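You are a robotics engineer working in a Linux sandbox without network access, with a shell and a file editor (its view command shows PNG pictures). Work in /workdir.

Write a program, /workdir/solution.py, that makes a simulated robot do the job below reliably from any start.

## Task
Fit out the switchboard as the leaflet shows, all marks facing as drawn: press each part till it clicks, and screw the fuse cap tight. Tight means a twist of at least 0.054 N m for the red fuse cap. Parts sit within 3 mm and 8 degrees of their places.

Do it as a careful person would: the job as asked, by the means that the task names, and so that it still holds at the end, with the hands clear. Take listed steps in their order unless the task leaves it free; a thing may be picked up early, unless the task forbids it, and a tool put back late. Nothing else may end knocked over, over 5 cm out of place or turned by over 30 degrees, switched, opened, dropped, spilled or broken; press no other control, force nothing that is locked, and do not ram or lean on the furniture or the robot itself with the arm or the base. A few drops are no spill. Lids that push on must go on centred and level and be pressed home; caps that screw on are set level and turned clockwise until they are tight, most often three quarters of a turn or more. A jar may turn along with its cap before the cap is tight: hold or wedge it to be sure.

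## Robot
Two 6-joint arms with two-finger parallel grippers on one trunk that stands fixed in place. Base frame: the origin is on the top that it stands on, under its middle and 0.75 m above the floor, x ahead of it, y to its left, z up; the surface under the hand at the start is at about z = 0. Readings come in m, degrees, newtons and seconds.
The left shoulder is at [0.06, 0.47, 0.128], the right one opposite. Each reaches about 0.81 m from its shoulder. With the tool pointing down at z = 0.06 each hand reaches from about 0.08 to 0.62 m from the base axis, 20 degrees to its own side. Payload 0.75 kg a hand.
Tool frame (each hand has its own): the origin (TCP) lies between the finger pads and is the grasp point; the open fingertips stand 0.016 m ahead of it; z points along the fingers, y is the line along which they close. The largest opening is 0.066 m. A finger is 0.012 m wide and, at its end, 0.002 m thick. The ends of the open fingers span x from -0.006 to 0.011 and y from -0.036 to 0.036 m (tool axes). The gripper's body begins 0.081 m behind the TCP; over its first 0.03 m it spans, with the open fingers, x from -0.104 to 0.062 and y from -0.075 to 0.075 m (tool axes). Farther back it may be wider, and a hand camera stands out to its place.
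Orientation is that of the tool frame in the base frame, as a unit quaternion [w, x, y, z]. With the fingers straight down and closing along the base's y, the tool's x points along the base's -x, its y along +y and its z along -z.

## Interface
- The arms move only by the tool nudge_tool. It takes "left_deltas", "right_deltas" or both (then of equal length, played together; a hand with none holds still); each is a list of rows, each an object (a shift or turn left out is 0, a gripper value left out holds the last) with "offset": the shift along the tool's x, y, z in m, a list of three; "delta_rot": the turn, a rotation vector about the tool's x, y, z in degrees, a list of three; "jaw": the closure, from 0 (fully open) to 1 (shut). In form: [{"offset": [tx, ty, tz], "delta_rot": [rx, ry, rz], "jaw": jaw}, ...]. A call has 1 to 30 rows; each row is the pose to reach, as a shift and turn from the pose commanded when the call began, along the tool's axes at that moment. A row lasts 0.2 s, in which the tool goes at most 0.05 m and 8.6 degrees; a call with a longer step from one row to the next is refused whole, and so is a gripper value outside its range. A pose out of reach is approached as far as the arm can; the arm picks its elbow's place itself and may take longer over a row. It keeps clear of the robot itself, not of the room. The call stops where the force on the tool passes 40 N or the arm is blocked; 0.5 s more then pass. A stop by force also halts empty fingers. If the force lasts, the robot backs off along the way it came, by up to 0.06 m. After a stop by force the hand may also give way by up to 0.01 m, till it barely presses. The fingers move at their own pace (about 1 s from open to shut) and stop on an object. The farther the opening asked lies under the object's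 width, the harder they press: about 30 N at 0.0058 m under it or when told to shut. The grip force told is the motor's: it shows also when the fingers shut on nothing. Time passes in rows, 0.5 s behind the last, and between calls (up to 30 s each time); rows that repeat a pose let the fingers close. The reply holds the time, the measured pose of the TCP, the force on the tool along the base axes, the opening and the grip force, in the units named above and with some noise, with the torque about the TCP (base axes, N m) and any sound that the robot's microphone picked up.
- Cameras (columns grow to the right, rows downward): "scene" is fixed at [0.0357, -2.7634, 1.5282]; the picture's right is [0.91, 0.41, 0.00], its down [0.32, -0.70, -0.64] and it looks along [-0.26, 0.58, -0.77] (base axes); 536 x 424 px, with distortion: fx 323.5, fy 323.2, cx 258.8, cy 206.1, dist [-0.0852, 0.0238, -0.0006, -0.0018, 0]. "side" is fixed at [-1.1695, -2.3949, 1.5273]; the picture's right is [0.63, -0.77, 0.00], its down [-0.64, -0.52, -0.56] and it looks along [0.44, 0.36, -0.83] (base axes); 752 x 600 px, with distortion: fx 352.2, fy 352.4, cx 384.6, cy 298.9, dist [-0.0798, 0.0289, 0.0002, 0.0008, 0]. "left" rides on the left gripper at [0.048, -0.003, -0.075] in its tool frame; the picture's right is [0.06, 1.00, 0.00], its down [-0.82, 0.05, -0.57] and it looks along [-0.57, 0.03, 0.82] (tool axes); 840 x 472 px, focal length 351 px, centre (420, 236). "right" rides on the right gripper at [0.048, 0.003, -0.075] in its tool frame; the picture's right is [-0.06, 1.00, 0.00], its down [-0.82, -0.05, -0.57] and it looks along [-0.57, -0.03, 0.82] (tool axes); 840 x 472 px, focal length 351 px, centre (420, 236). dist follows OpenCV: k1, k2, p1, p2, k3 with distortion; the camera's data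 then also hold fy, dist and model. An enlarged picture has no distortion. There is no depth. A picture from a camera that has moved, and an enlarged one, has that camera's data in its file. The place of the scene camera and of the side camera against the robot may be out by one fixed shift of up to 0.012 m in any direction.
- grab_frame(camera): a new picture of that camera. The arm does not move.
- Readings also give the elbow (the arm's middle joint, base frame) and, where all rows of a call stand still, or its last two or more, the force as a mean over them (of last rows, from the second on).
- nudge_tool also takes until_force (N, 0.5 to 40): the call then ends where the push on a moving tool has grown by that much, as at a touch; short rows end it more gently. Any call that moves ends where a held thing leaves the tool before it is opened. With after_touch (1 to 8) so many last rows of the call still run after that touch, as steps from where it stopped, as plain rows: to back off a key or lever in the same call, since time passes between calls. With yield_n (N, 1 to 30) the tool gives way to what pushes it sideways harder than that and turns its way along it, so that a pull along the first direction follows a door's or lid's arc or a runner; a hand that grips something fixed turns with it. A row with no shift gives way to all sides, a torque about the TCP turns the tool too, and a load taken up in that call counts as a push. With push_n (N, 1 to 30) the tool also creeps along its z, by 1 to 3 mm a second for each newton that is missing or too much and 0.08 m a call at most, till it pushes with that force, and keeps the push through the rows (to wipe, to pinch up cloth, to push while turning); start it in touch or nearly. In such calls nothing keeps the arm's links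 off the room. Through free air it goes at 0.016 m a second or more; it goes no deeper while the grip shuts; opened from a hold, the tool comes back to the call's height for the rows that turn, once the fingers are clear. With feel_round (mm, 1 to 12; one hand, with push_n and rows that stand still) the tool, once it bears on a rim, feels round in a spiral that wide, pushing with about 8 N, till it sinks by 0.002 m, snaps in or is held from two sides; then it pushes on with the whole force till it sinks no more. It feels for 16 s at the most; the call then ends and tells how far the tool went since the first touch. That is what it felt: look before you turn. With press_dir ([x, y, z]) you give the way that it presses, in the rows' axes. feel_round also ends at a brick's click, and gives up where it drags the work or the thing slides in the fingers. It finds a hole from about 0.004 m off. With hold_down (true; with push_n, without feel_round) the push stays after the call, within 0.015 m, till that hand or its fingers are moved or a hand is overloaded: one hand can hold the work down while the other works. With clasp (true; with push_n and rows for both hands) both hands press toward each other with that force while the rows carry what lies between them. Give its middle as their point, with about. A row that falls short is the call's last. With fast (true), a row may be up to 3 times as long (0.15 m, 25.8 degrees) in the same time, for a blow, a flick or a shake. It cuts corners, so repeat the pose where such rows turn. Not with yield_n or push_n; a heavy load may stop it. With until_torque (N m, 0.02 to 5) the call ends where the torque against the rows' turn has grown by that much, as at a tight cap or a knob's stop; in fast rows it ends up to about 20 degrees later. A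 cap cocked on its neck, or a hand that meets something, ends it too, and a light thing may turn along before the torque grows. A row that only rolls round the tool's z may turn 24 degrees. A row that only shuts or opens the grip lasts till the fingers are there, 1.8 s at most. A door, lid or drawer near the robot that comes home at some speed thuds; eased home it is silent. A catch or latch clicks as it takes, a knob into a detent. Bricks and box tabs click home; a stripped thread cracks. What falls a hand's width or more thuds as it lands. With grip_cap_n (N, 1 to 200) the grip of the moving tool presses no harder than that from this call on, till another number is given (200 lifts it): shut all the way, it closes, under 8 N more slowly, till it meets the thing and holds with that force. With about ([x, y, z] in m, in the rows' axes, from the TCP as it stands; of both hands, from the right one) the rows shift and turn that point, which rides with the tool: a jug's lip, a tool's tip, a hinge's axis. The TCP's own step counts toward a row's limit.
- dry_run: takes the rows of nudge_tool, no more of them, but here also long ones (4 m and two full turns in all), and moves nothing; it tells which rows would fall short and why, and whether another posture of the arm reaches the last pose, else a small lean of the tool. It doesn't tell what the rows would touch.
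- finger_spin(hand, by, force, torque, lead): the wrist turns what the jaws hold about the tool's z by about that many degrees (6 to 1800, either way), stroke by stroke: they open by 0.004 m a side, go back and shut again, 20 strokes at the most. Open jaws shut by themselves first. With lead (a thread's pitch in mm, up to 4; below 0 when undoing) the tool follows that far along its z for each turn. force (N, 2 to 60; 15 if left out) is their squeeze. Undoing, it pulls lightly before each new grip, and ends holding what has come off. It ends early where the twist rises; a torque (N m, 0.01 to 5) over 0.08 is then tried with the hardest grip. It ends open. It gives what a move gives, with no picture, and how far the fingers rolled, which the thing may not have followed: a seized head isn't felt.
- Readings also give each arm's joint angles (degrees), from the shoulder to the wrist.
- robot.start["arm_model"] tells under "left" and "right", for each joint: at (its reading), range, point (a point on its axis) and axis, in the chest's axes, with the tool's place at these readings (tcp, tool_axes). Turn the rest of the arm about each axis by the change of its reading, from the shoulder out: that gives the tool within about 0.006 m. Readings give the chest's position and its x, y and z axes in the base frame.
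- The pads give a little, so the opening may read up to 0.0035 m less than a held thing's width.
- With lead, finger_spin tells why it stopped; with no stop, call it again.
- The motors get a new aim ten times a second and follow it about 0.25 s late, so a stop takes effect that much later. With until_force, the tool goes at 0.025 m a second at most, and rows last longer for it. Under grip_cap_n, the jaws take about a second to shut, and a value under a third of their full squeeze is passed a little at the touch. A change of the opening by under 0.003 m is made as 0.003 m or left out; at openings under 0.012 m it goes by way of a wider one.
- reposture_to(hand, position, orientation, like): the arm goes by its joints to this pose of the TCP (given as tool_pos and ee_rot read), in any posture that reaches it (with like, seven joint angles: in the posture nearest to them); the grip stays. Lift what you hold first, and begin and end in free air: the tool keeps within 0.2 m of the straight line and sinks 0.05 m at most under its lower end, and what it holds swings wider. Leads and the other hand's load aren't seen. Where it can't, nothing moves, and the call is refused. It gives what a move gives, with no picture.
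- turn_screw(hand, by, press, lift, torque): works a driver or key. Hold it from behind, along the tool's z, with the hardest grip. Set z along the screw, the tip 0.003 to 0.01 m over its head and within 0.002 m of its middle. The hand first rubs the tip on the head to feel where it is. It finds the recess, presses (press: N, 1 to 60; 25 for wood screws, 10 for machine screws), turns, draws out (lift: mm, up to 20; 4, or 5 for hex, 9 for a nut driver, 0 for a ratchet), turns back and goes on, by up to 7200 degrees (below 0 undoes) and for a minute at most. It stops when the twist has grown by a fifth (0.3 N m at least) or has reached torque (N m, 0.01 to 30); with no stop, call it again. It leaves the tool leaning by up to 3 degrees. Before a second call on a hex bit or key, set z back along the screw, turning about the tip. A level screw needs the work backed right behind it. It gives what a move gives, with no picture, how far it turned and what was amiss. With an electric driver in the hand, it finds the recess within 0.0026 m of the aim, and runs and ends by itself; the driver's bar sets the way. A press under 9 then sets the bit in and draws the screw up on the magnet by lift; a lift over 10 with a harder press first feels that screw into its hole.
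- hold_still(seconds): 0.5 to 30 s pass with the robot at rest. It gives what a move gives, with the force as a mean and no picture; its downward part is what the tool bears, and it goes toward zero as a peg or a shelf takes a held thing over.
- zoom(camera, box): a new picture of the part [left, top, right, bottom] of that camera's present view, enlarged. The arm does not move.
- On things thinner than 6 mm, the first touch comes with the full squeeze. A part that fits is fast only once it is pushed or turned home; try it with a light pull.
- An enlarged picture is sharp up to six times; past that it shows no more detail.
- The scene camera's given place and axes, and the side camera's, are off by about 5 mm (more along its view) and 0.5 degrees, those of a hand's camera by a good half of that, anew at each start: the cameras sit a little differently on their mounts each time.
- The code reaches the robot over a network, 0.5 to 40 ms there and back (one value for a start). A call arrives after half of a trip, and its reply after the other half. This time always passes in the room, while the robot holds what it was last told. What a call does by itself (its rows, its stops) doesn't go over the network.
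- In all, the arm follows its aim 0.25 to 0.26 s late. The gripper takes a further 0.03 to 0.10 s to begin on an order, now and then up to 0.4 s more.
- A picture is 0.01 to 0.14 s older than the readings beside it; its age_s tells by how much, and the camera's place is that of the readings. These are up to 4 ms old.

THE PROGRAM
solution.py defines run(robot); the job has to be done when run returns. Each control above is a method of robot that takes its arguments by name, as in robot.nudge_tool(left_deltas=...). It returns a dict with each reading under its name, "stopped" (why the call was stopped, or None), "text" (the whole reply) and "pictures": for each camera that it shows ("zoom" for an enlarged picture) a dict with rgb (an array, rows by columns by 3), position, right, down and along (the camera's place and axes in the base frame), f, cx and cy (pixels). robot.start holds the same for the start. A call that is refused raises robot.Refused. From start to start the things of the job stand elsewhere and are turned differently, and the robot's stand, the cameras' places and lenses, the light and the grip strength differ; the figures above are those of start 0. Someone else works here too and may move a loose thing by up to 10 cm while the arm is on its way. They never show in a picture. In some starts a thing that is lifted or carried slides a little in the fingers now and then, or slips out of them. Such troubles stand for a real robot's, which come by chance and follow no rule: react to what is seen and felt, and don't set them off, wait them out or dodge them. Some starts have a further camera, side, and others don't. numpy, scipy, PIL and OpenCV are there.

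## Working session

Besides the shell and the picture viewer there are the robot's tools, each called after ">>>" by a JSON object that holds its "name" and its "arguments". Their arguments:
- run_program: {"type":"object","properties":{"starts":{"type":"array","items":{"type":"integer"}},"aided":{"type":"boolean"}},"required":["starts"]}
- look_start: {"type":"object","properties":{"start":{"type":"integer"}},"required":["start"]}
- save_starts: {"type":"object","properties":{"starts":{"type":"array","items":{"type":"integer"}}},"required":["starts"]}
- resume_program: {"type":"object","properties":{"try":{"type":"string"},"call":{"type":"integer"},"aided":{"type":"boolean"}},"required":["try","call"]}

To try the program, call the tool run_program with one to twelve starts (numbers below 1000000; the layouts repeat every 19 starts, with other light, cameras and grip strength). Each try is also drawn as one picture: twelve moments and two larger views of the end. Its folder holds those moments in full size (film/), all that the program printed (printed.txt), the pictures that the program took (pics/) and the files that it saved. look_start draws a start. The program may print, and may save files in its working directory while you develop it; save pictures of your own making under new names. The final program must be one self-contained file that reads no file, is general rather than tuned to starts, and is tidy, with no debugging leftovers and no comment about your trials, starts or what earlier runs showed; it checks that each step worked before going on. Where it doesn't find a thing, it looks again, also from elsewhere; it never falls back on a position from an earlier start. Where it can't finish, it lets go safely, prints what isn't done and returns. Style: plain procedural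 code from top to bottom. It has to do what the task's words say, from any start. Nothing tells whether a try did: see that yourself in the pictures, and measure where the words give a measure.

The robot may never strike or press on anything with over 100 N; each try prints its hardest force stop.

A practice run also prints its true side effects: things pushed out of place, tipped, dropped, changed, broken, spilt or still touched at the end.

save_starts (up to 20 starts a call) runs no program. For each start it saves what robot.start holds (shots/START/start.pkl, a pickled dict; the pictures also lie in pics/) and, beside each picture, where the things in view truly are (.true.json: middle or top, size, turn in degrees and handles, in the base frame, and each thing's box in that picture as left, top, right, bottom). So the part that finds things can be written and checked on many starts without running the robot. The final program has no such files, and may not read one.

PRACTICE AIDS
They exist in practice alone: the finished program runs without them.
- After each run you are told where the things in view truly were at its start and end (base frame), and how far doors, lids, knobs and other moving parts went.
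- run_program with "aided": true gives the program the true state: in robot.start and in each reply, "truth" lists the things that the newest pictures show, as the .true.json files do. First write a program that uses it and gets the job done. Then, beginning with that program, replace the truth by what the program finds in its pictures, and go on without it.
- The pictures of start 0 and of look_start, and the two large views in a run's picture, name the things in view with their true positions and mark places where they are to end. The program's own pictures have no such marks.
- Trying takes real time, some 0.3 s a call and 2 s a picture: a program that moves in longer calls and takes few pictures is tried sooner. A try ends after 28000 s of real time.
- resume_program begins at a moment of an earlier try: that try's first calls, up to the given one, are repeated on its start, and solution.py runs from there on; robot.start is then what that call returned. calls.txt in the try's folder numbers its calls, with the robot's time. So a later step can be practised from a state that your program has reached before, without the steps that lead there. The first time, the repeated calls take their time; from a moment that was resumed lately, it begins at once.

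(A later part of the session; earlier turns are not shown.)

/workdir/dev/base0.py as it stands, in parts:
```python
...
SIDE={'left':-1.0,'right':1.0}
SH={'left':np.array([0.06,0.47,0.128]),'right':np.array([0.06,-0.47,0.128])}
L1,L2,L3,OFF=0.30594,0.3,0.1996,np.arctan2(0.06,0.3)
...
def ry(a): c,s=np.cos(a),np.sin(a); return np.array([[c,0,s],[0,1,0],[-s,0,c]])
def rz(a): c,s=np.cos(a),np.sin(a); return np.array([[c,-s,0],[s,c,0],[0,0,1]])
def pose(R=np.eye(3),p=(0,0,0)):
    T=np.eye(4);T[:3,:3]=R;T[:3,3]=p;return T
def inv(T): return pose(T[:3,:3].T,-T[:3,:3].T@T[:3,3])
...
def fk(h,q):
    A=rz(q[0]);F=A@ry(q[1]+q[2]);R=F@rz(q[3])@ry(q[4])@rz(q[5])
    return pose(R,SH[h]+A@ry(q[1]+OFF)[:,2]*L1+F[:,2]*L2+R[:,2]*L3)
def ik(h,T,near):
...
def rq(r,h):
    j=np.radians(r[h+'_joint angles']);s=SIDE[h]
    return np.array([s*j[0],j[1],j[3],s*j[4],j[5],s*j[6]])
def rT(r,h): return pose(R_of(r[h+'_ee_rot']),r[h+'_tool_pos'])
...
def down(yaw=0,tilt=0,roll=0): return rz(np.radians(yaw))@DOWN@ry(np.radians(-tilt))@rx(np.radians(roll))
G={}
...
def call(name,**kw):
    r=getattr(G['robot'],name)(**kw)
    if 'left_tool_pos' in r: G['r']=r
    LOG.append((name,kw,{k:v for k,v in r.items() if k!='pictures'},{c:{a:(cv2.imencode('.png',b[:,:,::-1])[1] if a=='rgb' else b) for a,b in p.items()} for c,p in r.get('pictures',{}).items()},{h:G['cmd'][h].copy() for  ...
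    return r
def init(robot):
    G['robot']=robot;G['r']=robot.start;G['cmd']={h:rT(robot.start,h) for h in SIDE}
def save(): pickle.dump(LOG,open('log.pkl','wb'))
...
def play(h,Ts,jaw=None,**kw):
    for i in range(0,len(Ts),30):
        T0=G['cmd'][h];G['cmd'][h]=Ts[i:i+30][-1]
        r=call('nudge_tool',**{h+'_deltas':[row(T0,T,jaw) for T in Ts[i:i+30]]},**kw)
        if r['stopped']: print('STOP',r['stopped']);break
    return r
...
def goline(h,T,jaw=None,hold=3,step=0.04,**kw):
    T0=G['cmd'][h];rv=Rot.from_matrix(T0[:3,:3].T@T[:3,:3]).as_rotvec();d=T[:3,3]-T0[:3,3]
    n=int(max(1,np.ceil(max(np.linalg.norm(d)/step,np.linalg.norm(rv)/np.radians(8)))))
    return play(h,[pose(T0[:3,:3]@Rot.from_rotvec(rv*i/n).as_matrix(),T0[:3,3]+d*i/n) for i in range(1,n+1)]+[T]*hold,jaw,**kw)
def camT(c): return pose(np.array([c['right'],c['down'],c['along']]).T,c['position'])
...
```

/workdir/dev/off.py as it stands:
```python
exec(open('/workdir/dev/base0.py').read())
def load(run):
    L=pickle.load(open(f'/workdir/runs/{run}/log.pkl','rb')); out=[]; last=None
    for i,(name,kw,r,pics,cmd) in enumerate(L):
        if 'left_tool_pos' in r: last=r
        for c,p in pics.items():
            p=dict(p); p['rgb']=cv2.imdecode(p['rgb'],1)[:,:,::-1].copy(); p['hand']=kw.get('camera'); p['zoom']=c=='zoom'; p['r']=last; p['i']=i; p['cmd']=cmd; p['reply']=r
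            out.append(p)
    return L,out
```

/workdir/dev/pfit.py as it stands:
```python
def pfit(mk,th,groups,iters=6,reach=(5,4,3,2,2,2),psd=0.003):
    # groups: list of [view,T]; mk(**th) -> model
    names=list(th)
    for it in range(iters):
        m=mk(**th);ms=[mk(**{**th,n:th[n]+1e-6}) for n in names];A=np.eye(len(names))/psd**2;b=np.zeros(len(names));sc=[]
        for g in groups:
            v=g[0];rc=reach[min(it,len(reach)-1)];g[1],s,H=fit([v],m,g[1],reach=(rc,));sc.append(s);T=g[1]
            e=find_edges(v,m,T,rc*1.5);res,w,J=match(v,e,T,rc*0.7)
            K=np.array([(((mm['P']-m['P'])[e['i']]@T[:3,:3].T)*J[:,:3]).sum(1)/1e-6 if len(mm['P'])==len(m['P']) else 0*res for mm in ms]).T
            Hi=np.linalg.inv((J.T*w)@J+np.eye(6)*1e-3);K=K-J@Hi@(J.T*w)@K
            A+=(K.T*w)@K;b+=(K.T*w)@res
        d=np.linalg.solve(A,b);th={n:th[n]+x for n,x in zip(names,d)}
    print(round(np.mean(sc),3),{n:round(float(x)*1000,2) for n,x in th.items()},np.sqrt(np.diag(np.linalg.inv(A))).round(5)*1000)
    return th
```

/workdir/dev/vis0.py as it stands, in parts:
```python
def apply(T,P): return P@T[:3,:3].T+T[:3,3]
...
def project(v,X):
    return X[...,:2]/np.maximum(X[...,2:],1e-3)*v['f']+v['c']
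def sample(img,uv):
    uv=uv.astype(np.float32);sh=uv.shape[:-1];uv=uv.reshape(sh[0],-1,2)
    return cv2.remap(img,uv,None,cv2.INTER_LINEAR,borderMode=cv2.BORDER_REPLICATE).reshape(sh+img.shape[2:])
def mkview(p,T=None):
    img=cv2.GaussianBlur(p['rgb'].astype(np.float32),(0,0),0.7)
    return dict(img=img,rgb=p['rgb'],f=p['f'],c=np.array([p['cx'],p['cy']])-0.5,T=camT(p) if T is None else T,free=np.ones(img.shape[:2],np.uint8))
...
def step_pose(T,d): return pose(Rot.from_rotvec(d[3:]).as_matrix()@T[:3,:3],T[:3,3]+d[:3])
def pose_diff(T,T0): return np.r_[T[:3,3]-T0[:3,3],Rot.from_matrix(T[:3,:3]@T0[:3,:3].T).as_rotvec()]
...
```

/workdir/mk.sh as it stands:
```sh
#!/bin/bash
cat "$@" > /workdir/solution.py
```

```bash
cd /workdir; cat > dev/t3.py <<'E'
exec(open('/workdir/dev/off.py').read());exec(open('/workdir/dev/vis0.py').read())
from scipy.optimize import least_squares
D=pickle.load(open('dev/cal0.pkl','rb'))
def frames(h,q):
    A=rz(q[0]);U=A@ry(q[1]+OFF);F=A@ry(q[1]+q[2]);W=F@rz(q[3]);Hn=W@ry(q[4]);R=Hn@rz(q[5])
    e=SH[h]+U[:,2]*L1;w=e+F[:,2]*L2
    return np.array([SH[h],SH[h],e,w,w,w]),np.array([A[:,2],A[:,1],A[:,1],F[:,2],W[:,1],R[:,2]]),R
def grav(h,q):
    P,Ax,R=frames(h,q);g=np.array([0,0,-9.81])
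    ms=[(1,0.79,P[1]+(P[2]-P[1])*0.68),(2,0.74,P[2]+(P[3]-P[2])*0.62),(5,0.75,P[3]+R@[-0.01,0,0.075])]
    return np.array([sum(Ax[j]@np.cross(c-P[j],m*g) for l,m,c in ms if l>=j) for j in range(6)])
for h in SIDE:
    d=[x for x in D if x[0]==h]
    Ms=[inv(fk(h,x[1]))@x[2] for x in d];M=pose(Rot.from_matrix([m[:3,:3] for m in Ms]).mean().as_matrix(),np.mean([m[:3,3] for m in Ms],0))
    A=np.vstack([np.c_[fk(h,x[1])[:3,:3],np.eye(3)] for x in d]);b=np.concatenate([x[2][:3,3]-fk(h,x[1])[:3,3] for x in d]);s=np.linalg.lstsq(A,b,rcond=None)[0];M[:3,3]=s[:3]
    Q=[ik(h,pose(p=-s[3:])@x[2]@inv(M),x[1]) for x in d]
    keep=np.ones(len(d),bool)
    for name,use in (('+base',[0,1,2]),('+base',[0,1,2]),('+baserot',[0,1,2,5]),('grav',[0,1,2,3]),('all+sign',[0,1,2,3,4,5])):
        def res(p):
            p=p.reshape(6,6)*np.isin(np.arange(6),use)[:,None];out=[]
            for x,q in zip(d,Q):
                t=grav(h,q)
                T=pose(Rot.from_rotvec(p[5,:3]*[1,1,0]).as_matrix(),p[2,:3])@fk(h,q+p[0]+p[3]*t+p[4]*np.tanh(t/0.03))@step_pose(np.eye(4),p[1])@M;e=pose_diff(x[3],T)
                out.append(e*[1e3,1e3,1e3,200,200,200])
            return np.r_[np.ravel(np.array(out)[keep]),p.ravel()*5]
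        o=least_squares(res,np.zeros(36),loss='cauchy');e=o.fun[:-36].reshape(-1,6)/[1,1,1,3.49,3.49,3.49];p=o.x.reshape(6,6)*np.isin(np.arange(6),use)[:,None]
        if keep.all() and (abs(e).max(1)>3).any(): keep=abs(e).max(1)<3;print('outliers',np.flatnonzero(~keep),e[~keep]);continue
        print(h,name,e.std(0).round(2));print('    off',np.degrees(p[0]).round(2),'mount',(p[1]*[1e3,1e3,1e3,57.3,57.3,57.3]).round(1),'base',(p[2,:3]*1e3).round(1),np.degrees(p[5,:2]).round(2),'grav',np.degrees(p[3]).round(2),'sign',np.degrees(p[4]).round(2))
E
python3 dev/t3.py
```

```text
outliers [ 3 10 18 21] [[ -6.4461  -0.9854 -12.7785  -0.9667  -4.2454  -0.7274]
 [  0.287   46.3862  -0.8475  -0.3217   0.0543   0.0882]
 [  2.2112   2.2162  -0.1199   6.4003   0.7125  -0.0651]
 [-11.4672   4.2383   9.2743   5.6506  -2.9552   0.4831]]
left +base [0.45 0.34 0.74 0.04 0.07 0.17]
    off [ 2.33 -0.32 -0.34 -7.37 -1.36 -0.83] mount [ 0.2  2.   2.6 -0.   0.  -0.8] base [-5.   5.9 -0.3] [0. 0.] grav [ 0.  0.  0. -0.  0. -0.] sign [-0.  0. -0.  0.  0. -0.]
left +baserot [0.34 0.28 0.32 0.06 0.07 0.13]
    off [ 2.4  -0.04 -0.46 -6.98 -1.4  -0.76] mount [ 0.1  2.   3.2 -0.1  0.  -0.8] base [-8.2  4.6  4.1] [-0.33  0.33] grav [-0. -0. -0.  0.  0.  0.] sign [ 0. -0.  0. -0.  0.  0.]
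left grav [0.4  0.32 0.72 0.05 0.08 0.16]
    off [ 2.34 -0.11 -0.95 -7.37 -1.33 -0.83] mount [ 0.2  1.9  2.7 -0.   0.  -0.8] base [-5.2  6.1  0. ] [ 0. -0.] grav [-0.   -0.02  0.15  0.13 -0.27  3.93] sign [ 0.  0. -0. -0.  0.  0.]
left all+sign [0.31 0.27 0.28 0.05 0.07 0.12]
    off [ 2.41  0.06  0.12 -6.97 -1.41 -0.76] mount [ 0.1  2.   3.3 -0.1 -0.  -0.8] base [-8.3  4.4  4.5] [-0.38  0.32] grav [ 0.   -0.02 -0.2  -0.   -0.36 -0.23] sign [0.   0.06 0.12 0.01 0.09 0.1 ]
right +base [0.25 0.19 0.16 0.05 0.03 0.03]
    off [ 0.12 -0.05 -0.12  0.22  2.03 -1.41] mount [-1.1  0.2  2.4 -0.1  0.1 -1.4] base [ 7.2 -1.2 -0.5] [ 0. -0.] grav [-0.  0.  0. -0.  0. -0.] sign [ 0.  0.  0. -0. -0.  0.]
right +base [0.25 0.19 0.16 0.05 0.03 0.03]
    off [ 0.12 -0.05 -0.12  0.22  2.03 -1.41] mount [-1.1  0.2  2.4 -0.1  0.1 -1.4] base [ 7.2 -1.2 -0.5] [ 0. -0.] grav [-0.  0.  0. -0.  0. -0.] sign [ 0.  0.  0. -0. -0.  0.]
right +baserot [0.2  0.18 0.13 0.04 0.03 0.02]
    off [ 0.12 -0.08 -0.17  0.07  2.02 -1.41] mount [-1.1  0.2  2.3 -0.1  0.1 -1.4] base [ 6.1 -1.1 -0.3] [-0.01  0.19] grav [-0. -0. -0.  0. -0. -0.] sign [ 0. -0. -0.  0.  0.  0.]
right grav [0.25 0.2  0.16 0.05 0.02 0.03]
    off [ 0.11 -0.06 -0.42  0.22  2.02 -1.41] mount [-1.1  0.2  2.6 -0.1  0.1 -1.4] base [ 7.1 -1.2 -0.3] [0. 0.] grav [-0.    0.    0.08  0.13  0.14 -0.73] sign [-0. -0.  0.  0. -0. -0.]
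right all+sign [0.2  0.17 0.13 0.04 0.03 0.02]
    off [ 0.11 -0.03  0.04  0.06  2.   -1.41] mount [-1.2  0.2  2.3 -0.1  0.  -1.4] base [ 6.  -1.1 -0.2] [-0.01  0.2 ] grav [ 0.   -0.   -0.07  0.08  0.11 -0.07] sign [-0.   -0.03  0.04 -0.01  0.02  0.  ]
```

```bash
cd /workdir
cat > dev/t4.py <<'E'
exec(open('/workdir/dev/off.py').read());exec(open('/workdir/dev/vis0.py').read())
L,P=load('003_start0')
CAL={'left':(np.radians([2.4,-0.04,-0.46,-6.98,-1.4,-1.56]),[0.1,2,3.2],[-8.2,4.6,4.1],[-0.33,0.33]),'right':(np.radians([0.12,-0.08,-0.17,0.07,2.02,-2.81]),[-1.1,0.2,2.3],[6.1,-1.1,-0.3],[0,0.19])}
def tool(h,r):
    o,m,b,br=CAL[h];return pose(Rot.from_rotvec(np.radians(br+[0])).as_matrix(),np.array(b)/1e3)@fk(h,rq(r,h)+o)
ims=[]
Z=[p for p in P if p['zoom']]
for p,ax,rng,k in ((Z[0],0,(-125,85,-215,25),3),(Z[1],1,(-90,90,-215,25),3),(Z[3],0,(-30,30,-55,25),9),(Z[4],1,(-40,40,-55,25),9)):
    r=p['r'];M=inv(fk('right',rq(r,'right')))@camT(p);Tc=tool('right',r)@pose(p=np.array(CAL['right'][1])/1e3)@M
    v=mkview(p,Tc);Tt=tool('left',r);print(r['left_gripper_width'],(inv(Tt)@Tc)[:3,3])
    a,z=np.meshgrid(np.arange(rng[0]*k,rng[1]*k)/k,np.arange(rng[2]*k,rng[3]*k)/k);X=np.zeros(a.shape+(3,));X[...,ax]=a/1e3;X[...,2]=z/1e3
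    im=(sample(v['rgb'],project(v,apply(inv(Tc)@Tt,X)))[:,:,::-1]/255.)**0.6*255;im=im.astype(np.uint8).copy();st=20 if k==3 else 10
    for g in range(-220,130,st):
        cv2.line(im,((g-rng[0])*k,0),((g-rng[0])*k,2000),(0,0,255) if g==0 else (0,160,0),1);cv2.putText(im,str(g),((g-rng[0])*k+2,12),0,0.4,(255,0,0))
        cv2.line(im,(0,(g-rng[2])*k),(2000,(g-rng[2])*k),(0,0,255) if g==0 else (0,160,0),1);cv2.putText(im,str(g),(2,(g-rng[2])*k-2),0,0.4,(255,0,0))
    ims.append(im)
a=np.hstack(ims[:2]);b=np.hstack(ims[2:]);a=np.pad(a,((0,0),(0,b.shape[1]-a.shape[1]),(0,0)))
cv2.imwrite('v/a.jpg',np.vstack([a,b]))
for x in L:
    if x[0]=='nudge_tool' and 'left_deltas' in x[1]: print(x[1]['left_deltas'][-1].get('jaw'),x[2]['left_gripper_width'],x[2]['left_finger_force'])
E
python3 dev/t4.py
```

```text
0.066 [ 0.0232 -0.3594 -0.0562]
0.066 [ 0.358   0.0218 -0.0537]
0.0 [ 0.0215 -0.3574 -0.0507]
0.0461 [-0.3579 -0.0241 -0.052 ]
None 0.066 0.1
None 0.066 0.0
None 0.066 0.1
1.0 0.0 21.4
0.3 0.0461 0.2
0.0 0.066 0.1
```

View /workdir/v/a.jpg

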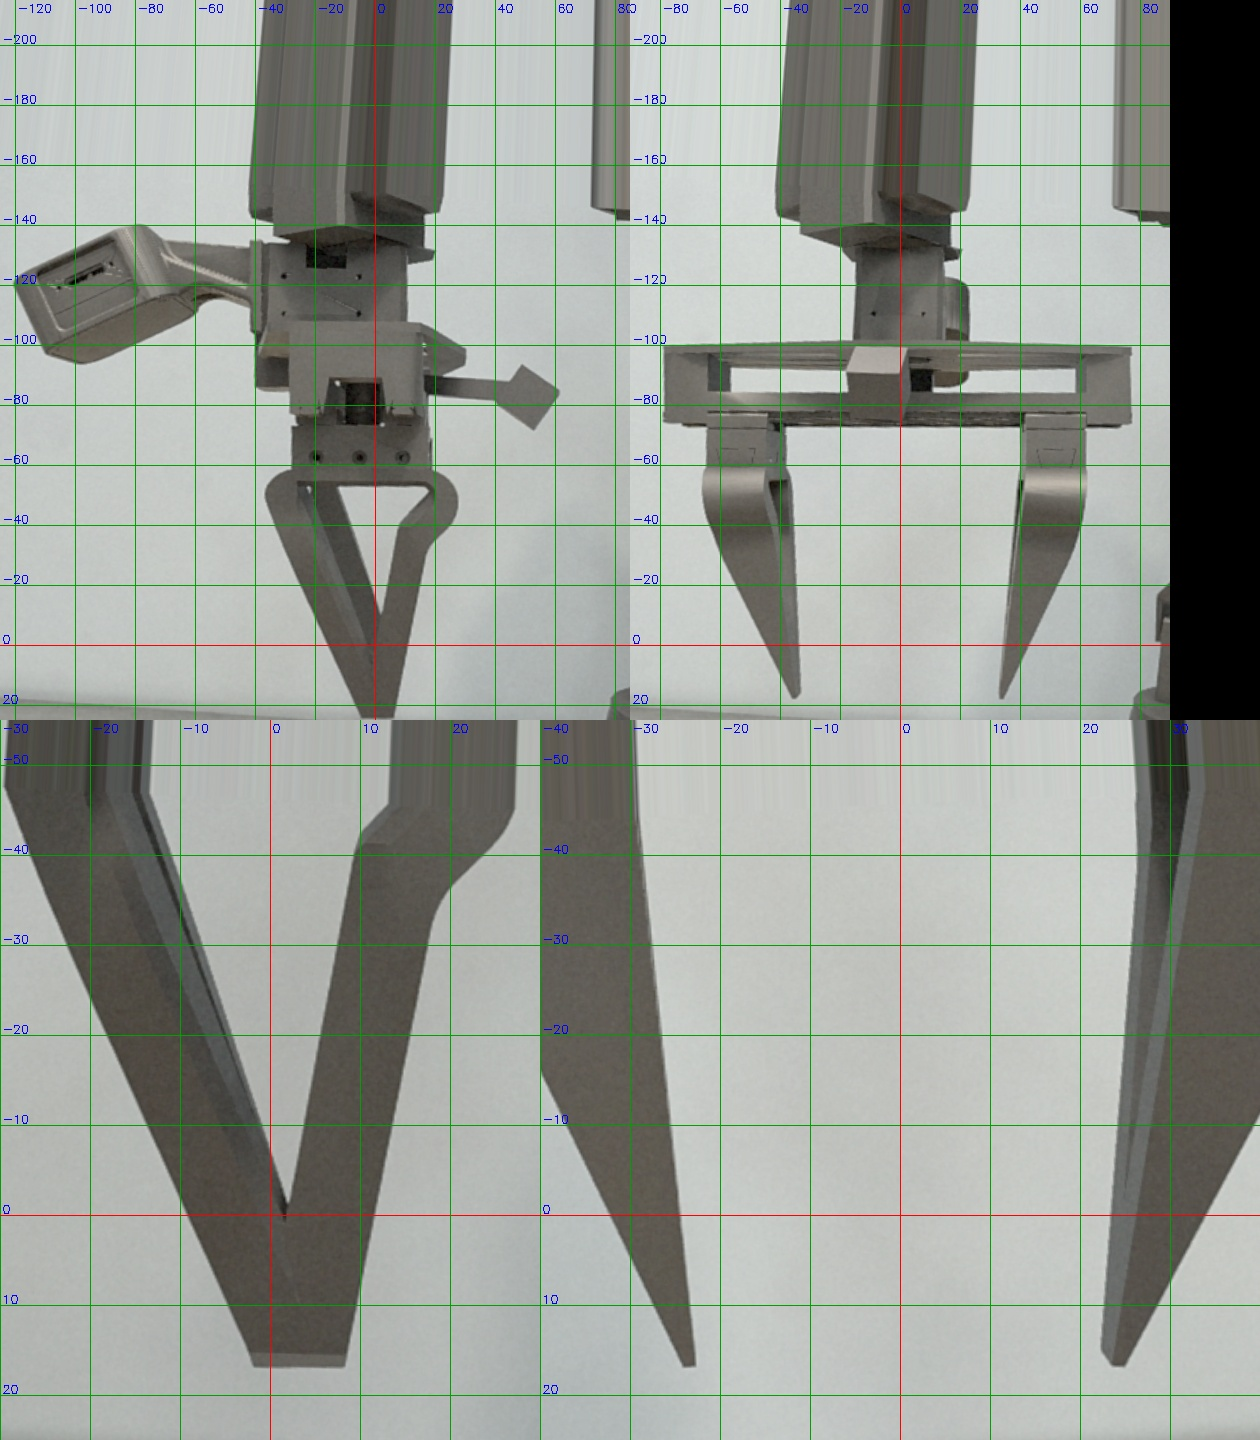

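```bash
cd /workdir
cat > dev/e3.py <<'E'
def quat(R): q=Rot.from_matrix(R).as_quat();return [float(q[3]),float(q[0]),float(q[1]),float(q[2])]
def rep(h,T):
    G['cmd'][h]=T
    return call('reposture_to',hand=h,position=[float(x) for x in T[:3,3]],orientation=quat(T[:3,:3]))
def show(tag,h):
    r=G['r'];T=rT(r,h);C=G['cmd'][h];q=rq(r,h)
    print('%-10s'%tag,'t%.1f'%r['time_s'],'dp',((T[:3,3]-C[:3,3])*1e3).round(1),'dq',np.degrees(ik(h,T,q)-ik(h,C,q)).round(2),'F',r[h+'_ft_force'],r['stopped'] or '')
def mv(h,d,**kw):
    T=G['cmd'][h].copy();T[:3,3]+=np.array(d)/1e3;return goline(h,T,**kw)
def run(robot):
    init(robot)
    for h,p,yaw in (('left',[0.33,0.08,0.13],-90),('right',[0.33,-0.30,0.1],20)):
        r=rep(h,pose(down(yaw,0),p));print(r['text'][-300:]);show('rep',h)
        for s in(0.5,1,2,5,10): call('hold_still',seconds=s);show('hold',h)
        for d in([0,0,20],[0,0,-20],[20,0,0],[-20,0,0],[0,20,0],[0,-20,0]):
            mv(h,d,hold=0);show(str(d),h);call('hold_still',seconds=1);show(' hold1',h)
        call('hold_still',seconds=3);show(' hold3',h)
        for i in range(5): mv(h,[0,0,1],hold=2);show('z+1',h)
        for i in range(3): mv(h,[0,1,0],hold=2);show('y+1',h)
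        mv(h,[0,0,0],jaw=1,hold=0)
        if h=='left': rep(h,pose(down(yaw,0),[0.334,0.08,0.095]))
        else: rep(h,pose(down(yaw,0),[0.27,-0.33,0.05]))
        show('above',h)
        r=mv(h,[0,0,-40],hold=0,step=0.002,until_force=4);show('touch',h);print(r['text'][:300]);print(r['text'][-200:])
        call('hold_still',seconds=1);show(' hold1',h)
        for i in range(4): mv(h,[0,0,-2],hold=2);show('z-2',h)
        mv(h,[0,0,40],hold=3);show('up',h)
        r=rep(h,pose(down(yaw,0),[0.3,-0.3*SIDE[h],0.2]))
    save()
E
./mk.sh dev/base0.py dev/e3.py
```

```text
(no output)
```

>>> {"name": "run_program", "arguments": {"starts": [0]}}

```text
start 0: the program ran to its end; ended at 126 s after 74 calls; force stops 0; side effects: none; picture: runs/005_start0/film.png
truly, at the start (base frame, m): ceramic fuse link middle [0.264, 0.185, 0.028], turned -90.0 degrees; white switch middle [0.483, -0.247, 0.023], turned -61.0 degrees; white switch middle [0.38, -0.336, 0.023], turned 68.0 degrees; white switch middle [0.456, -0.447, 0.018], turned -107.0 degrees; white switch middle [0.292, -0.426, 0.023], turned -15.0 degrees; white switch middle [0.417, -0.149, 0.023], turned 34.0 degrees; white switch middle [0.539, -0.312, 0.011], turned 2.0 degrees; fan regulator middle [0.479, 0.06, 0.032], turned -88.0 degrees; orange pilot lamp middle [0.208, -0.245, 0.023], turned -143.0 degrees; black fuse holder middle [0.53, -0.399, 0.017], turned 0.0 degrees; grey blank middle [0.316, -0.227, 0.023], turned 36.0 degrees; green bell push middle [0.188, -0.367, 0.018], turned -165.0 degrees; blue charging port middle [0.394, -0.231, 0.023], turned -176.0 degrees; red switch middle [0.352, -0.161, 0.023], turned 154.0 degrees; three-pin outlet middle [0.462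, -0.01, 0.027], turned 155.0 degrees; gold cover frame middle [0.394, 0.295, 0.03], turned -90.0 degrees
truly, at the end (base frame, m): ceramic fuse link middle [0.264, 0.185, 0.028], turned -90.0 degrees; white switch middle [0.483, -0.247, 0.023], turned -61.0 degrees; white switch middle [0.38, -0.336, 0.023], turned 68.0 degrees; white switch middle [0.456, -0.447, 0.018], turned -107.0 degrees; white switch middle [0.292, -0.426, 0.023], turned -15.0 degrees; white switch middle [0.417, -0.149, 0.023], turned 34.0 degrees; white switch middle [0.539, -0.312, 0.011], turned 2.0 degrees; fan regulator middle [0.479, 0.06, 0.032], turned -88.0 degrees; orange pilot lamp middle [0.208, -0.245, 0.023], turned -143.0 degrees; black fuse holder middle [0.53, -0.399, 0.017], turned 0.0 degrees; grey blank middle [0.316, -0.227, 0.023], turned 36.0 degrees; green bell push middle [0.188, -0.367, 0.018], turned -165.0 degrees; blue charging port middle [0.394, -0.231, 0.023], turned -176.0 degrees; red switch middle [0.352, -0.161, 0.023], turned 154.0 degrees; three-pin outlet middle [0.462, -0.01, 0.027], turned 155.0 degrees; gold cover frame middle [0.394, 0.295, 0.03], turned -90.0 degrees
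[ 0.33  1.42  0.32 -0.1  -0.46  0.21] F [4.3, 3.7, -0.7] 
z+1        t103.8 dp [-2.2  0.1 -9.7] dq [ 0.35  1.34  0.48 -0.22 -0.5   0.28] F [2.6, 3.0, -1.7] 
z+1        t104.9 dp [ -2.2   0.  -10.7] dq [ 0.34  1.41  0.61 -0.22 -0.7   0.27] F [2.2, 2.5, -0.5] 
z+1        t106.0 dp [-3.3 -0.7 -9.7] dq [ 0.31  1.16  0.7  -0.17 -0.43  0.22] F [1.6, 1.3, -1.1] 
z+1        t107.2 dp [-4.1 -1.3 -9.6] dq [ 0.33  1.06  0.8  -0.24 -0.28  0.29] F [1.5, 0.5, -0.9] 
z+1        t108.3 dp [ -4.5  -1.5 -10.4] dq [ 0.29  1.18  0.83 -0.14 -0.22  0.2 ] F [0.8, 1.8, -2.6] 
y+1        t109.4 dp [ -4.5  -2.5 -10.2] dq [ 0.14  1.06  0.92 -0.14 -0.2   0.05] F [-0.8, 0.0, -3.0] 
y+1        t110.5 dp [ -4.3  -3.4 -10. ] dq [ 0.01  0.93  1.04 -0.19 -0.28 -0.06] F [-0.6, 0.0, -2.5] 
y+1        t111.7 dp [-3.5 -3.8 -8.9] dq [-0.17  0.82  0.93 -0.12 -0.22 -0.15] F [-1.9, -0.6, -2.2] 
above      t114.3 dp [-0.3 -2.2 -4.1] dq [-0.37  1.03 -0.1  -0.02  0.2  -0.4 ] F [4.2, 0.5, -1.4] 
STOP stopped in row 13 (right hand): the force on the tool changed by as much as was asked; the commanded pose now lies on the row's line, as far along as the tool got
touch      t117.3 dp [ 0.7 -1.6 18. ] dq [-0.41 -2.85 -1.47  0.04  4.68 -0.48] F [-0.8, -1.4, 5.0] stopped in row 13 (right hand): the force on the tool changed by as much as was asked; the commanded pose now lies on the row's line, as far along as the tool got
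time_s: 117.3
left_tool_pos: [0.299, 0.3008, 0.1945]
left_ee_rot: [-0.01, 0.708, 0.707, -0.001]
left_ft_force: [-0.5, -0.7, 0.2]
left_moment: [0.04, 0.06, 0.02]
left_gripper_width: 0.0
left_finger_force: 22.3
left_joint angles: [35.3, -11.3, 0.0, 108.9, -0.1, 83.6, -54.8]
left_elbow: [0.06, 0.4702, 
.0, -0.0001], [-0.0001, 0.0001, 1.0]]
stopped in row 13 (right hand): the force on the tool changed by as much as was asked; the commanded pose now lies on the row's line, as far along as the tool got
 hold1     t118.8 dp [ 0.7 -1.6 18.1] dq [-0.41 -2.86 -1.48  0.04  4.7  -0.48] F [-0.8, -1.6, 4.5] 
z-2        t120.0 dp [ 0.7 -1.6 20. ] dq [-0.38 -3.26 -1.53 -0.02  5.04 -0.4 ] F [-1.3, -0.9, 5.2] 
z-2        t121.1 dp [ 0.9 -1.5 22. ] dq [-0.39 -3.58 -1.7  -0.02  5.53 -0.41] F [-3.7, -1.4, 12.9] 
z-2        t122.2 dp [ 0.9 -1.5 23.9] dq [-0.35 -3.98 -1.74 -0.08  5.87 -0.33] F [-5.0, -1.8, 19.2] 
z-2        t123.3 dp [ 0.9 -1.5 25.8] dq [-0.31 -4.39 -1.78 -0.14  6.21 -0.25] F [-8.2, -5.5, 27.4] 
up         t124.6 dp [-2.3 -3.6 13.6] dq [-0.35 -1.98 -1.18 -0.07  4.18 -0.34] F [0.7, -0.9, -3.2]
```

```bash
cd /workdir; cat runs/005_start0/printed.txt | sed 's/  */ /g' | grep -v "^left_\|^right_\|^chest"
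```

```text
, -0.7, -0.4]
rep t1.9 dp [ 1.8 2.1 -15.5] dq [ 0.24 1.87 0. 0.21 0.15 -0.61] F [4.7, -5.8, 0.0] 
hold t2.9 dp [ 1.7 2.2 -15.5] dq [ 0.23 1.85 0.05 0.21 0.13 -0.61] F [4.7, -5.1, -0.3] 
hold t4.4 dp [ 1.5 2.2 -15.4] dq [ 0.21 1.82 0.07 0.21 0.13 -0.63] F [3.7, -5.9, -0.1] 
hold t7.0 dp [ 1.3 2.3 -15.2] dq [ 0.2 1.77 0.11 0.21 0.14 -0.49] F [3.9, -4.0, 0.4] 
hold t12.5 dp [ 0.9 2.4 -14.8] dq [ 0.17 1.69 0.16 0.21 0.16 -0.52] F [2.7, -3.8, 0.6] 
hold t23.0 dp [ 0.2 2.2 -13.7] dq [ 0.13 1.58 0.12 0.1 0.29 -0.53] F [2.1, -2.8, -1.0] 
[0, 0, 20] t23.7 dp [ -0.6 3.2 -20.2] dq [ 0.09 1.99 0.74 0.18 0.1 -0.42] F [0.7, -1.3, -2.7] 
 hold1 t25.2 dp [ -0.6 3.1 -19.5] dq [ 0.07 1.9 0.74 0.2 0.07 -0.44] F [1.4, -0.6, -2.3] 
[0, 0, -20] t25.9 dp [ 0.2 2.5 -11.3] dq [ 0.13 1.28 0.15 0.14 0.35 -0.38] F [2.7, -4.7, 0.7] 
 hold1 t27.4 dp [ 0.2 2.6 -11.6] dq [ 0.14 1.27 0.22 0.14 0.29 -0.37] F [2.5, -4.2, 0.6] 
[20, 0, 0] t28.2 dp [-0.5 4.9 -7.3] dq [ 0.24 0.37 0.81 0.14 0.23 -0.1 ] F [-4.0, 5.2, -0.8] 
 hold1 t29.7 dp [-0.4 4.4 -7.6] dq [0.26 0.47 0.71 0.03 0.22 0.09] F [-2.9, 3.2, -1.7] 
[-20, 0, 0] t30.4 dp [ 3.9 3.2 -14.4] dq [ 0.6 1.87 -0.2 0.02 0.31 0.92] F [4.0, -6.5, 0.1] 
 hold1 t31.9 dp [ 3.1 4.1 -14.4] dq [ 0.59 1.7 0.07 -0.01 0.32 0.76] F [4.9, -6.2, -0.5] 
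[0, 20, 0] t32.6 dp [ -0.9 -0.7 -14.4] dq [-0.16 1.96 -0.25 0.03 0.27 -0.16] F [3.4, -6.0, -0.8] 
 hold1 t34.1 dp [ -1.1 0. -14.3] dq [-0.13 1.82 -0.05 0.04 0.21 -0.13] F [3.7, -5.0, -1.1] 
[0, -20, 0] t34.9 dp [-0.3 3.4 -9.5] dq [ 0.2 0.65 0.81 0.01 -0.18 0.36] F [-4.2, 5.1, -1.0] 
 hold1 t36.4 dp [-0.2 2.7 -9.4] dq [ 0.16 0.77 0.59 0.01 -0.08 0.33] F [-2.7, 4.5, -0.5] 
 hold3 t39.9 dp [-0.1 2.2 -9.3] dq [ 0.14 0.86 0.42 0.01 -0. 0.3 ] F [-2.2, 3.8, -1.2] 
z+1 t41.0 dp [ -0.3 2.3 -10.3] dq [ 0.13 0.86 0.63 0. -0.2 0.29] F [-2.1, 2.9, -1.3] 
z+1 t42.1 dp [ -0.5 2.6 -11.2] dq [ 0.09 0.91 0.72 0.1 -0.22 0.23] F [-2.7, 4.3, -2.0] 
z+1 t43.2 dp [ -0.3 2.4 -10.5] dq [ 0.1 0.93 0.55 0.1 -0.06 0.24] F [-3.0, 4.8, -1.4] 
z+1 t44.4 dp [ -0.3 2.3 -11.5] dq [ 0.09 0.98 0.66 0.1 -0.23 0.23] F [0.3, 0.7, 0.3] 
z+1 t45.5 dp [ -0.6 2.7 -12.4] dq [ 0.1 1.07 0.7 0.06 -0.13 0.26] F [-1.2, 2.1, -1.1] 
y+1 t46.6 dp [ -0.6 1.7 -12.3] dq [ 0.03 1.23 0.41 0.06 -0.01 0.19] F [-0.1, 0.0, -0.2] 
y+1 t47.7 dp [ -0.3 0.3 -12.4] dq [-0. 1.33 0.27 -0.02 -0.21 0.16] F [2.4, -3.5, 1.1] 
y+1 t48.9 dp [ -0.5 -0.4 -12.9] dq [-0.07 1.45 0.19 -0.02 -0.24 0.09] F [2.4, -3.3, 1.9] 
above t51.2 dp [-1.9 0.2 -3.7] dq [-0.22 0.44 0.01 0.11 0.27 -0.08] F [-0.5, -0.2, 1.0] 
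STOP stopped in row 14 (left hand): the force on the tool changed by as much as was asked; the commanded pose now lies on the row's line, as far along as the tool got
touch t54.5 dp [-2.7 1.7 12.9] dq [-0.16 -0.66 -1.49 0.03 3.32 -0.01] F [-1.6, 2.5, 0.0] stopped in row 14 (left hand): the force on the tool changed by as much as was asked; the commanded pose now lies on the row's line, as far along as the tool got
time_s: 54.5
.0], [0.0, 1.0, 0.0], [0.0, 0.0, 1.0]]
stopped in row 14 (left hand): the force on the tool changed by as much as was asked; the commanded pose now lies on the row's line, as far along as the tool got
 hold1 t56.0 dp [-2.7 1.7 12.8] dq [-0.16 -0.66 -1.48 0.03 3.31 -0.01] F [0.2, -1.5, 1.2] 
z-2 t57.1 dp [-2.7 1.7 14.8] dq [-0.16 -0.8 -1.65 0.03 3.62 -0.01] F [0.8, -2.1, 2.5] 
z-2 t58.3 dp [-2.5 1.4 16.8] dq [-0.17 -0.95 -1.8 0.05 3.81 -0.02] F [-2.0, 1.0, 1.3] 
z-2 t59.4 dp [-2.5 1.5 18.8] dq [-0.16 -1.11 -1.94 0.05 4.1 -0.02] F [-0.1, -1.7, 5.2] 
z-2 t60.5 dp [-2.5 1.5 20.8] dq [-0.17 -1.34 -1.97 0.07 4.25 -0.03] F [-0.1, -0.1, 9.3] 
up t61.8 dp [-3.6 3.4 3.1] dq [-0.13 0.64 -1.63 0.02 3.56 0.03] F [-0.6, 0.0, -2.1] 
 2.8, -0.6]
rep t64.8 dp [-1.9 1.6 -6.7] dq [ 0.48 1.23 -0.03 -0.1 0.08 0.49] F [4.3, 2.8, -0.6] 
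hold t65.8 dp [-1.9 1.4 -6.9] dq [ 0.45 1.23 0.01 -0.1 0.04 0.33] F [3.9, 3.0, 0.4] 
hold t67.3 dp [-2. 1.2 -6.9] dq [ 0.43 1.2 0.05 -0.1 0.03 0.31] F [3.0, 2.3, 0.2] 
hold t69.8 dp [-2.3 1. -7.2] dq [ 0.43 1.16 0.16 -0.1 -0.04 0.31] F [3.6, 3.5, -0.2] 
hold t75.3 dp [-2.5 0.5 -7.2] dq [ 0.37 1.09 0.25 -0.1 -0.06 0.25] F [3.0, 2.7, -1.3] 
hold t85.8 dp [-2.5 -0.3 -7. ] dq [ 0.25 0.99 0.32 -0.1 -0.04 0.26] F [1.9, 0.8, 0.0] 
[0, 0, 20] t86.5 dp [ -5.1 -2.1 -12.3] dq [ 0.29 1.18 1.21 -0.21 -0.45 0.23] F [-0.7, -0.2, -2.7] 
 hold1 t88.0 dp [ -4.7 -2. -11.7] dq [ 0.27 1.2 1.06 -0.21 -0.32 0.2 ] F [-0.2, 0.5, -2.3] 
[0, 0, -20] t88.8 dp [-1.6 0. -1.8] dq [ 0.23 0.1 0.27 -0.14 -0.07 0.14] F [0.1, 1.1, 1.4] 
 hold1 t90.3 dp [-1.7 -0.1 -2.3] dq [ 0.23 0.12 0.35 -0.14 -0.17 0.14] F [0.0, 0.8, 2.1] 
[20, 0, 0] t91.0 dp [-7.4 -1.1 -6.8] dq [ 0.61 0.01 1.43 -0.23 -0.39 0.54] F [-4.9, -2.0, -0.8] 
 hold1 t92.5 dp [-6.6 -1.2 -6.6] dq [ 0.46 0.08 1.31 -0.11 -0.37 0.34] F [-4.6, -1.4, 0.1] 
[-20, 0, 0] t93.2 dp [-1.6 -2.6 -9.3] dq [-0.18 1.12 0.66 -0.12 -0.51 -0.28] F [4.0, 2.2, -0.4] 
 hold1 t94.7 dp [-2.1 -2.8 -9.4] dq [-0.16 1.04 0.78 -0.11 -0.54 -0.26] F [4.9, 1.6, 0.3] 
[0, 20, 0] t95.4 dp [-5.2 -4.2 -9.2] dq [ 0.03 0.22 1.7 -0.2 -0.95 -0.05] F [-3.1, -3.2, -0.3] 
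 hold1 t97.0 dp [-4.4 -3.6 -9.1] dq [ 0.04 0.39 1.47 -0.2 -0.89 -0.04] F [-2.8, -3.0, -0.4] 
[0, -20, 0] t97.7 dp [-1.2 1.2 -9. ] dq [ 0.35 1.5 0.13 -0.1 -0.36 0.36] F [2.5, 3.1, -0.4] 
 hold1 t99.2 dp [-1.4 1. -9.2] dq [ 0.34 1.48 0.21 -0.1 -0.41 0.22] F [3.5, 3.2, -0.3] 
 hold3 t102.7 dp [-1.7 0.7 -9.4] dq [ 0.33 1.42 0.32 -0.1 -0.46 0.21] F [4.3, 3.7, -0.7] 
z+1 t103.8 dp [-2.2 0.1 -9.7] dq [ 0.35 1.34 0.48 -0.22 -0.5 0.28] F [2.6, 3.0, -1.7] 
z+1 t104.9 dp [ -2.2 0. -10.7] dq [ 0.34 1.41 0.61 -0.22 -0.7 0.27] F [2.2, 2.5, -0.5] 
z+1 t106.0 dp [-3.3 -0.7 -9.7] dq [ 0.31 1.16 0.7 -0.17 -0.43 0.22] F [1.6, 1.3, -1.1] 
z+1 t107.2 dp [-4.1 -1.3 -9.6] dq [ 0.33 1.06 0.8 -0.24 -0.28 0.29] F [1.5, 0.5, -0.9] 
z+1 t108.3 dp [ -4.5 -1.5 -10.4] dq [ 0.29 1.18 0.83 -0.14 -0.22 0.2 ] F [0.8, 1.8, -2.6] 
y+1 t109.4 dp [ -4.5 -2.5 -10.2] dq [ 0.14 1.06 0.92 -0.14 -0.2 0.05] F [-0.8, 0.0, -3.0] 
y+1 t110.5 dp [ -4.3 -3.4 -10. ] dq [ 0.01 0.93 1.04 -0.19 -0.28 -0.06] F [-0.6, 0.0, -2.5] 
y+1 t111.7 dp [-3.5 -3.8 -8.9] dq [-0.17 0.82 0.93 -0.12 -0.22 -0.15] F [-1.9, -0.6, -2.2] 
above t114.3 dp [-0.3 -2.2 -4.1] dq [-0.37 1.03 -0.1 -0.02 0.2 -0.4 ] F [4.2, 0.5, -1.4] 
STOP stopped in row 13 (right hand): the force on the tool changed by as much as was asked; the commanded pose now lies on the row's line, as far along as the tool got
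touch t117.3 dp [ 0.7 -1.6 18. ] dq [-0.41 -2.85 -1.47 0.04 4.68 -0.48] F [-0.8, -1.4, 5.0] stopped in row 13 (right hand): the force on the tool changed by as much as was asked; the commanded pose now lies on the row's line, as far along as the tool got
time_s: 117.3
.0, -0.0001], [-0.0001, 0.0001, 1.0]]
stopped in row 13 (right hand): the force on the tool changed by as much as was asked; the commanded pose now lies on the row's line, as far along as the tool got
 hold1 t118.8 dp [ 0.7 -1.6 18.1] dq [-0.41 -2.86 -1.48 0.04 4.7 -0.48] F [-0.8, -1.6, 4.5] 
z-2 t120.0 dp [ 0.7 -1.6 20. ] dq [-0.38 -3.26 -1.53 -0.02 5.04 -0.4 ] F [-1.3, -0.9, 5.2] 
z-2 t121.1 dp [ 0.9 -1.5 22. ] dq [-0.39 -3.58 -1.7 -0.02 5.53 -0.41] F [-3.7, -1.4, 12.9] 
z-2 t122.2 dp [ 0.9 -1.5 23.9] dq [-0.35 -3.98 -1.74 -0.08 5.87 -0.33] F [-5.0, -1.8, 19.2] 
z-2 t123.3 dp [ 0.9 -1.5 25.8] dq [-0.31 -4.39 -1.78 -0.14 6.21 -0.25] F [-8.2, -5.5, 27.4] 
up t124.6 dp [-2.3 -3.6 13.6] dq [-0.35 -1.98 -1.18 -0.07 4.18 -0.34] F [0.7, -0.9, -3.2] 
```

>>> {"name": "save_starts", "arguments": {"starts": [1000,1001,1002,1003,1004,1005,1006,1007,1008,1009,1010,1011]}}

```text
shots/1000: start.pkl, pics/000_scene.true.json, pics/000_right.true.json, pics/000_left.true.json
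shots/1001: start.pkl, pics/000_scene.true.json, pics/000_right.true.json, pics/000_left.true.json, pics/000_side.true.json
shots/1002: start.pkl, pics/000_scene.true.json, pics/000_right.true.json, pics/000_left.true.json, pics/000_side.true.json
shots/1003: start.pkl, pics/000_scene.true.json, pics/000_right.true.json, pics/000_left.true.json, pics/000_side.true.json
shots/1004: start.pkl, pics/000_scene.true.json, pics/000_right.true.json, pics/000_left.true.json, pics/000_side.true.json
shots/1005: start.pkl, pics/000_scene.true.json, pics/000_right.true.json, pics/000_left.true.json
shots/1006: start.pkl, pics/000_scene.true.json, pics/000_right.true.json, pics/000_left.true.json, pics/000_side.true.json
shots/1007: start.pkl, pics/000_scene.true.json, pics/000_right.true.json, pics/000_left.true.json, pics/000_side.true.json
shots/1008: start.pkl, pics/000_scene.true.json, pics/000_right.true.json, pics/000_left.true.json, pics/000_side.true.json
shots/1009: start.pkl, pics/000_scene.true.json, pics/000_right.true.json, pics/000_left.true.json, pics/000_side.true.json
shots/1010: start.pkl, pics/000_scene.true.json, pics/000_right.true.json, pics/000_left.true.json, pics/000_side.true.json
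shots/1011: start.pkl, pics/000_scene.true.json, pics/000_right.true.json, pics/000_left.true.json, pics/000_side.true.json
```

```bash
cd /workdir
python3 - <<'E'
import pickle,numpy as np,json
from scipy.spatial.transform import Rotation as Rot
np.set_printoptions(precision=4,suppress=True,linewidth=200)
for s in range(1000,1012):
    S=pickle.load(open(f'/workdir/shots/{s}/start.pkl','rb'));o=[]
    for h in('left','right'):
        q=S[h+'_ee_rot'];R=Rot.from_quat([q[1],q[2],q[3],q[0]]).as_matrix();c=S['pictures'][h]
        o+=[R.T@(c['position']-S[h+'_tool_pos']),(R.T@c['along']).round(2),c['f'],c['rgb'].shape[:2]]
    t=json.load(open(f'/workdir/shots/{s}/pics/000_left.true.json'))['things'];t0=json.load(open(f'/workdir/shots/{s%19}/pics/000_left.true.json'))['things']
    print(s,*o,[x['centre'] for x in t if 'reg' in x['name']],[x['centre'] for x in t0 if 'reg' in x['name']])
E
cat > dev/e4.py <<'E'
def quat(R): q=Rot.from_matrix(R).as_quat();return [float(q[3]),float(q[0]),float(q[1]),float(q[2])]
def rep(h,T):
    G['cmd'][h]=T
    return call('reposture_to',hand=h,position=[float(x) for x in T[:3,3]],orientation=quat(T[:3,:3]))
def run(robot):
    init(robot);rng=np.random.default_rng(1);D=[]
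    f0=np.radians([0.25,0.7,0.55,0.15,0.2,0.3])
    for h in SIDE:
        o='left' if h=='right' else 'right';s=SIDE[h]
        rep(o,pose(down(30*SIDE[o],0),[0.30,-0.4*SIDE[o],0.22]))
        for p,yaw,tilt in (([0.33,-0.1*s,0.13],80,0),([0.38,-0.03*s,0.13],-20,10),([0.25,-0.3*s,0.12],0,-30),([0.45,-0.35*s,0.12],20,20),([0.15,-0.05*s,0.12],0,40),([0.30,-0.15*s,0.25],50,0)):
            T=pose(down(yaw*s,tilt),p);rep(h,T);q0=ik(h,T,np.zeros(6))
            c=np.array([0,-np.radians(2.6)*np.hypot(*(T[:2,3]-SH[h][:2])),-np.radians(0.5),0,0,0])
            for k in range(12):
                q=ik(h,rT(G['r'],h),q0)
                d=np.radians(rng.choice([0.1,0.2,0.4,1,2],6))*np.where(rng.random(6)<0.5+(q0-q)*15,1,-1)
                pulse=q+d+c+f0*np.sign(d);rest=q+d+c;r0=G['r']
                r=play(h,[fk(h,pulse)]*4+[fk(h,rest)]*1)
                D.append((h,r0,d,pulse,rest,{k:v for k,v in r.items() if k!='pictures'}))
    pickle.dump([(a,{k:v for k,v in b.items() if k!='pictures'},*c) for a,b,*c in D],open('id.pkl','wb'))
E
./mk.sh dev/base0.py dev/e4.py
```

```text
1000 [ 0.0488 -0.0033 -0.076 ] [-0.58  0.03  0.82] 351.4 (472, 840) [ 0.0474  0.0026 -0.0751] [-0.58 -0.04  0.82] 351.4 (472, 840) [[0.466, 0.101, 0.032]] [[0.466, 0.101, 0.032]]
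1001 [ 0.0482 -0.0024 -0.0759] [-0.57  0.04  0.82] 351.4 (472, 840) [ 0.0476  0.003  -0.0752] [-0.57 -0.03  0.82] 351.4 (472, 840) [[0.461, 0.05, 0.032]] [[0.461, 0.05, 0.032]]
1002 [ 0.0468 -0.0029 -0.0756] [-0.57  0.03  0.82] 351.4 (472, 840) [ 0.0477  0.0031 -0.0751] [-0.57 -0.03  0.82] 351.4 (472, 840) [[0.479, 0.16, 0.032]] [[0.479, 0.16, 0.032]]
1003 [ 0.0474 -0.002  -0.0759] [-0.57  0.03  0.82] 351.4 (472, 840) [ 0.0475  0.0024 -0.0751] [-0.57 -0.03  0.82] 351.4 (472, 840) [[0.48, 0.078, 0.032], [0.212, 0.205, 0.02]] [[0.48, 0.078, 0.032]]
1004 [ 0.0471 -0.0015 -0.0759] [-0.57  0.03  0.82] 351.4 (472, 840) [ 0.048   0.0028 -0.0752] [-0.57 -0.03  0.82] 351.4 (472, 840) [[0.484, 0.127, 0.032]] [[0.484, 0.127, 0.032], [0.156, 0.118, 0.008]]
1005 [ 0.0482 -0.0021 -0.0757] [-0.57  0.03  0.82] 351.4 (472, 840) [ 0.0474  0.0026 -0.075 ] [-0.57 -0.04  0.82] 351.4 (472, 840) [[0.465, 0.058, 0.032]] [[0.465, 0.058, 0.032], [0.185, 0.043, 0.014]]
1006 [ 0.0466 -0.0025 -0.0752] [-0.57  0.04  0.82] 351.4 (472, 840) [ 0.0474  0.0025 -0.0753] [-0.57 -0.03  0.82] 351.4 (472, 840) [[0.471, -0.019, 0.032]] [[0.471, -0.019, 0.032]]
1007 [ 0.0478 -0.0041 -0.0758] [-0.58  0.03  0.82] 351.4 (472, 840) [ 0.0475  0.0032 -0.0752] [-0.58 -0.04  0.82] 351.4 (472, 840) [[0.479, 0.06, 0.032]] [[0.479, 0.06, 0.032]]
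1008 [ 0.0463 -0.0025 -0.0758] [-0.58  0.04  0.82] 351.4 (472, 840) [ 0.0478  0.0028 -0.0748] [-0.58 -0.03  0.82] 351.4 (472, 840) [[0.459, 0.113, 0.032]] [[0.459, 0.113, 0.032]]
1009 [ 0.0485 -0.0034 -0.0758] [-0.57  0.04  0.82] 351.4 (472, 840) [ 0.0472  0.003  -0.0752] [-0.57 -0.03  0.82] 351.4 (472, 840) [[0.472, 0.214, 0.032]] [[0.472, 0.214, 0.032]]
1010 [ 0.0474 -0.0016 -0.076 ] [-0.57  0.04  0.82] 351.4 (472, 840) [ 0.0477  0.0025 -0.0749] [-0.57 -0.03  0.82] 351.4 (472, 840) [[0.455, 0.123, 0.032]] [[0.455, 0.123, 0.032], [0.193, 0.181, 0.014]]
1011 [ 0.0484 -0.0038 -0.0759] [-0.57  0.03  0.82] 351.4 (472, 840) [ 0.0472  0.0033 -0.075 ] [-0.57 -0.04  0.82] 351.4 (472, 840) [[0.454, 0.135, 0.032]] [[0.454, 0.135, 0.032]]
```

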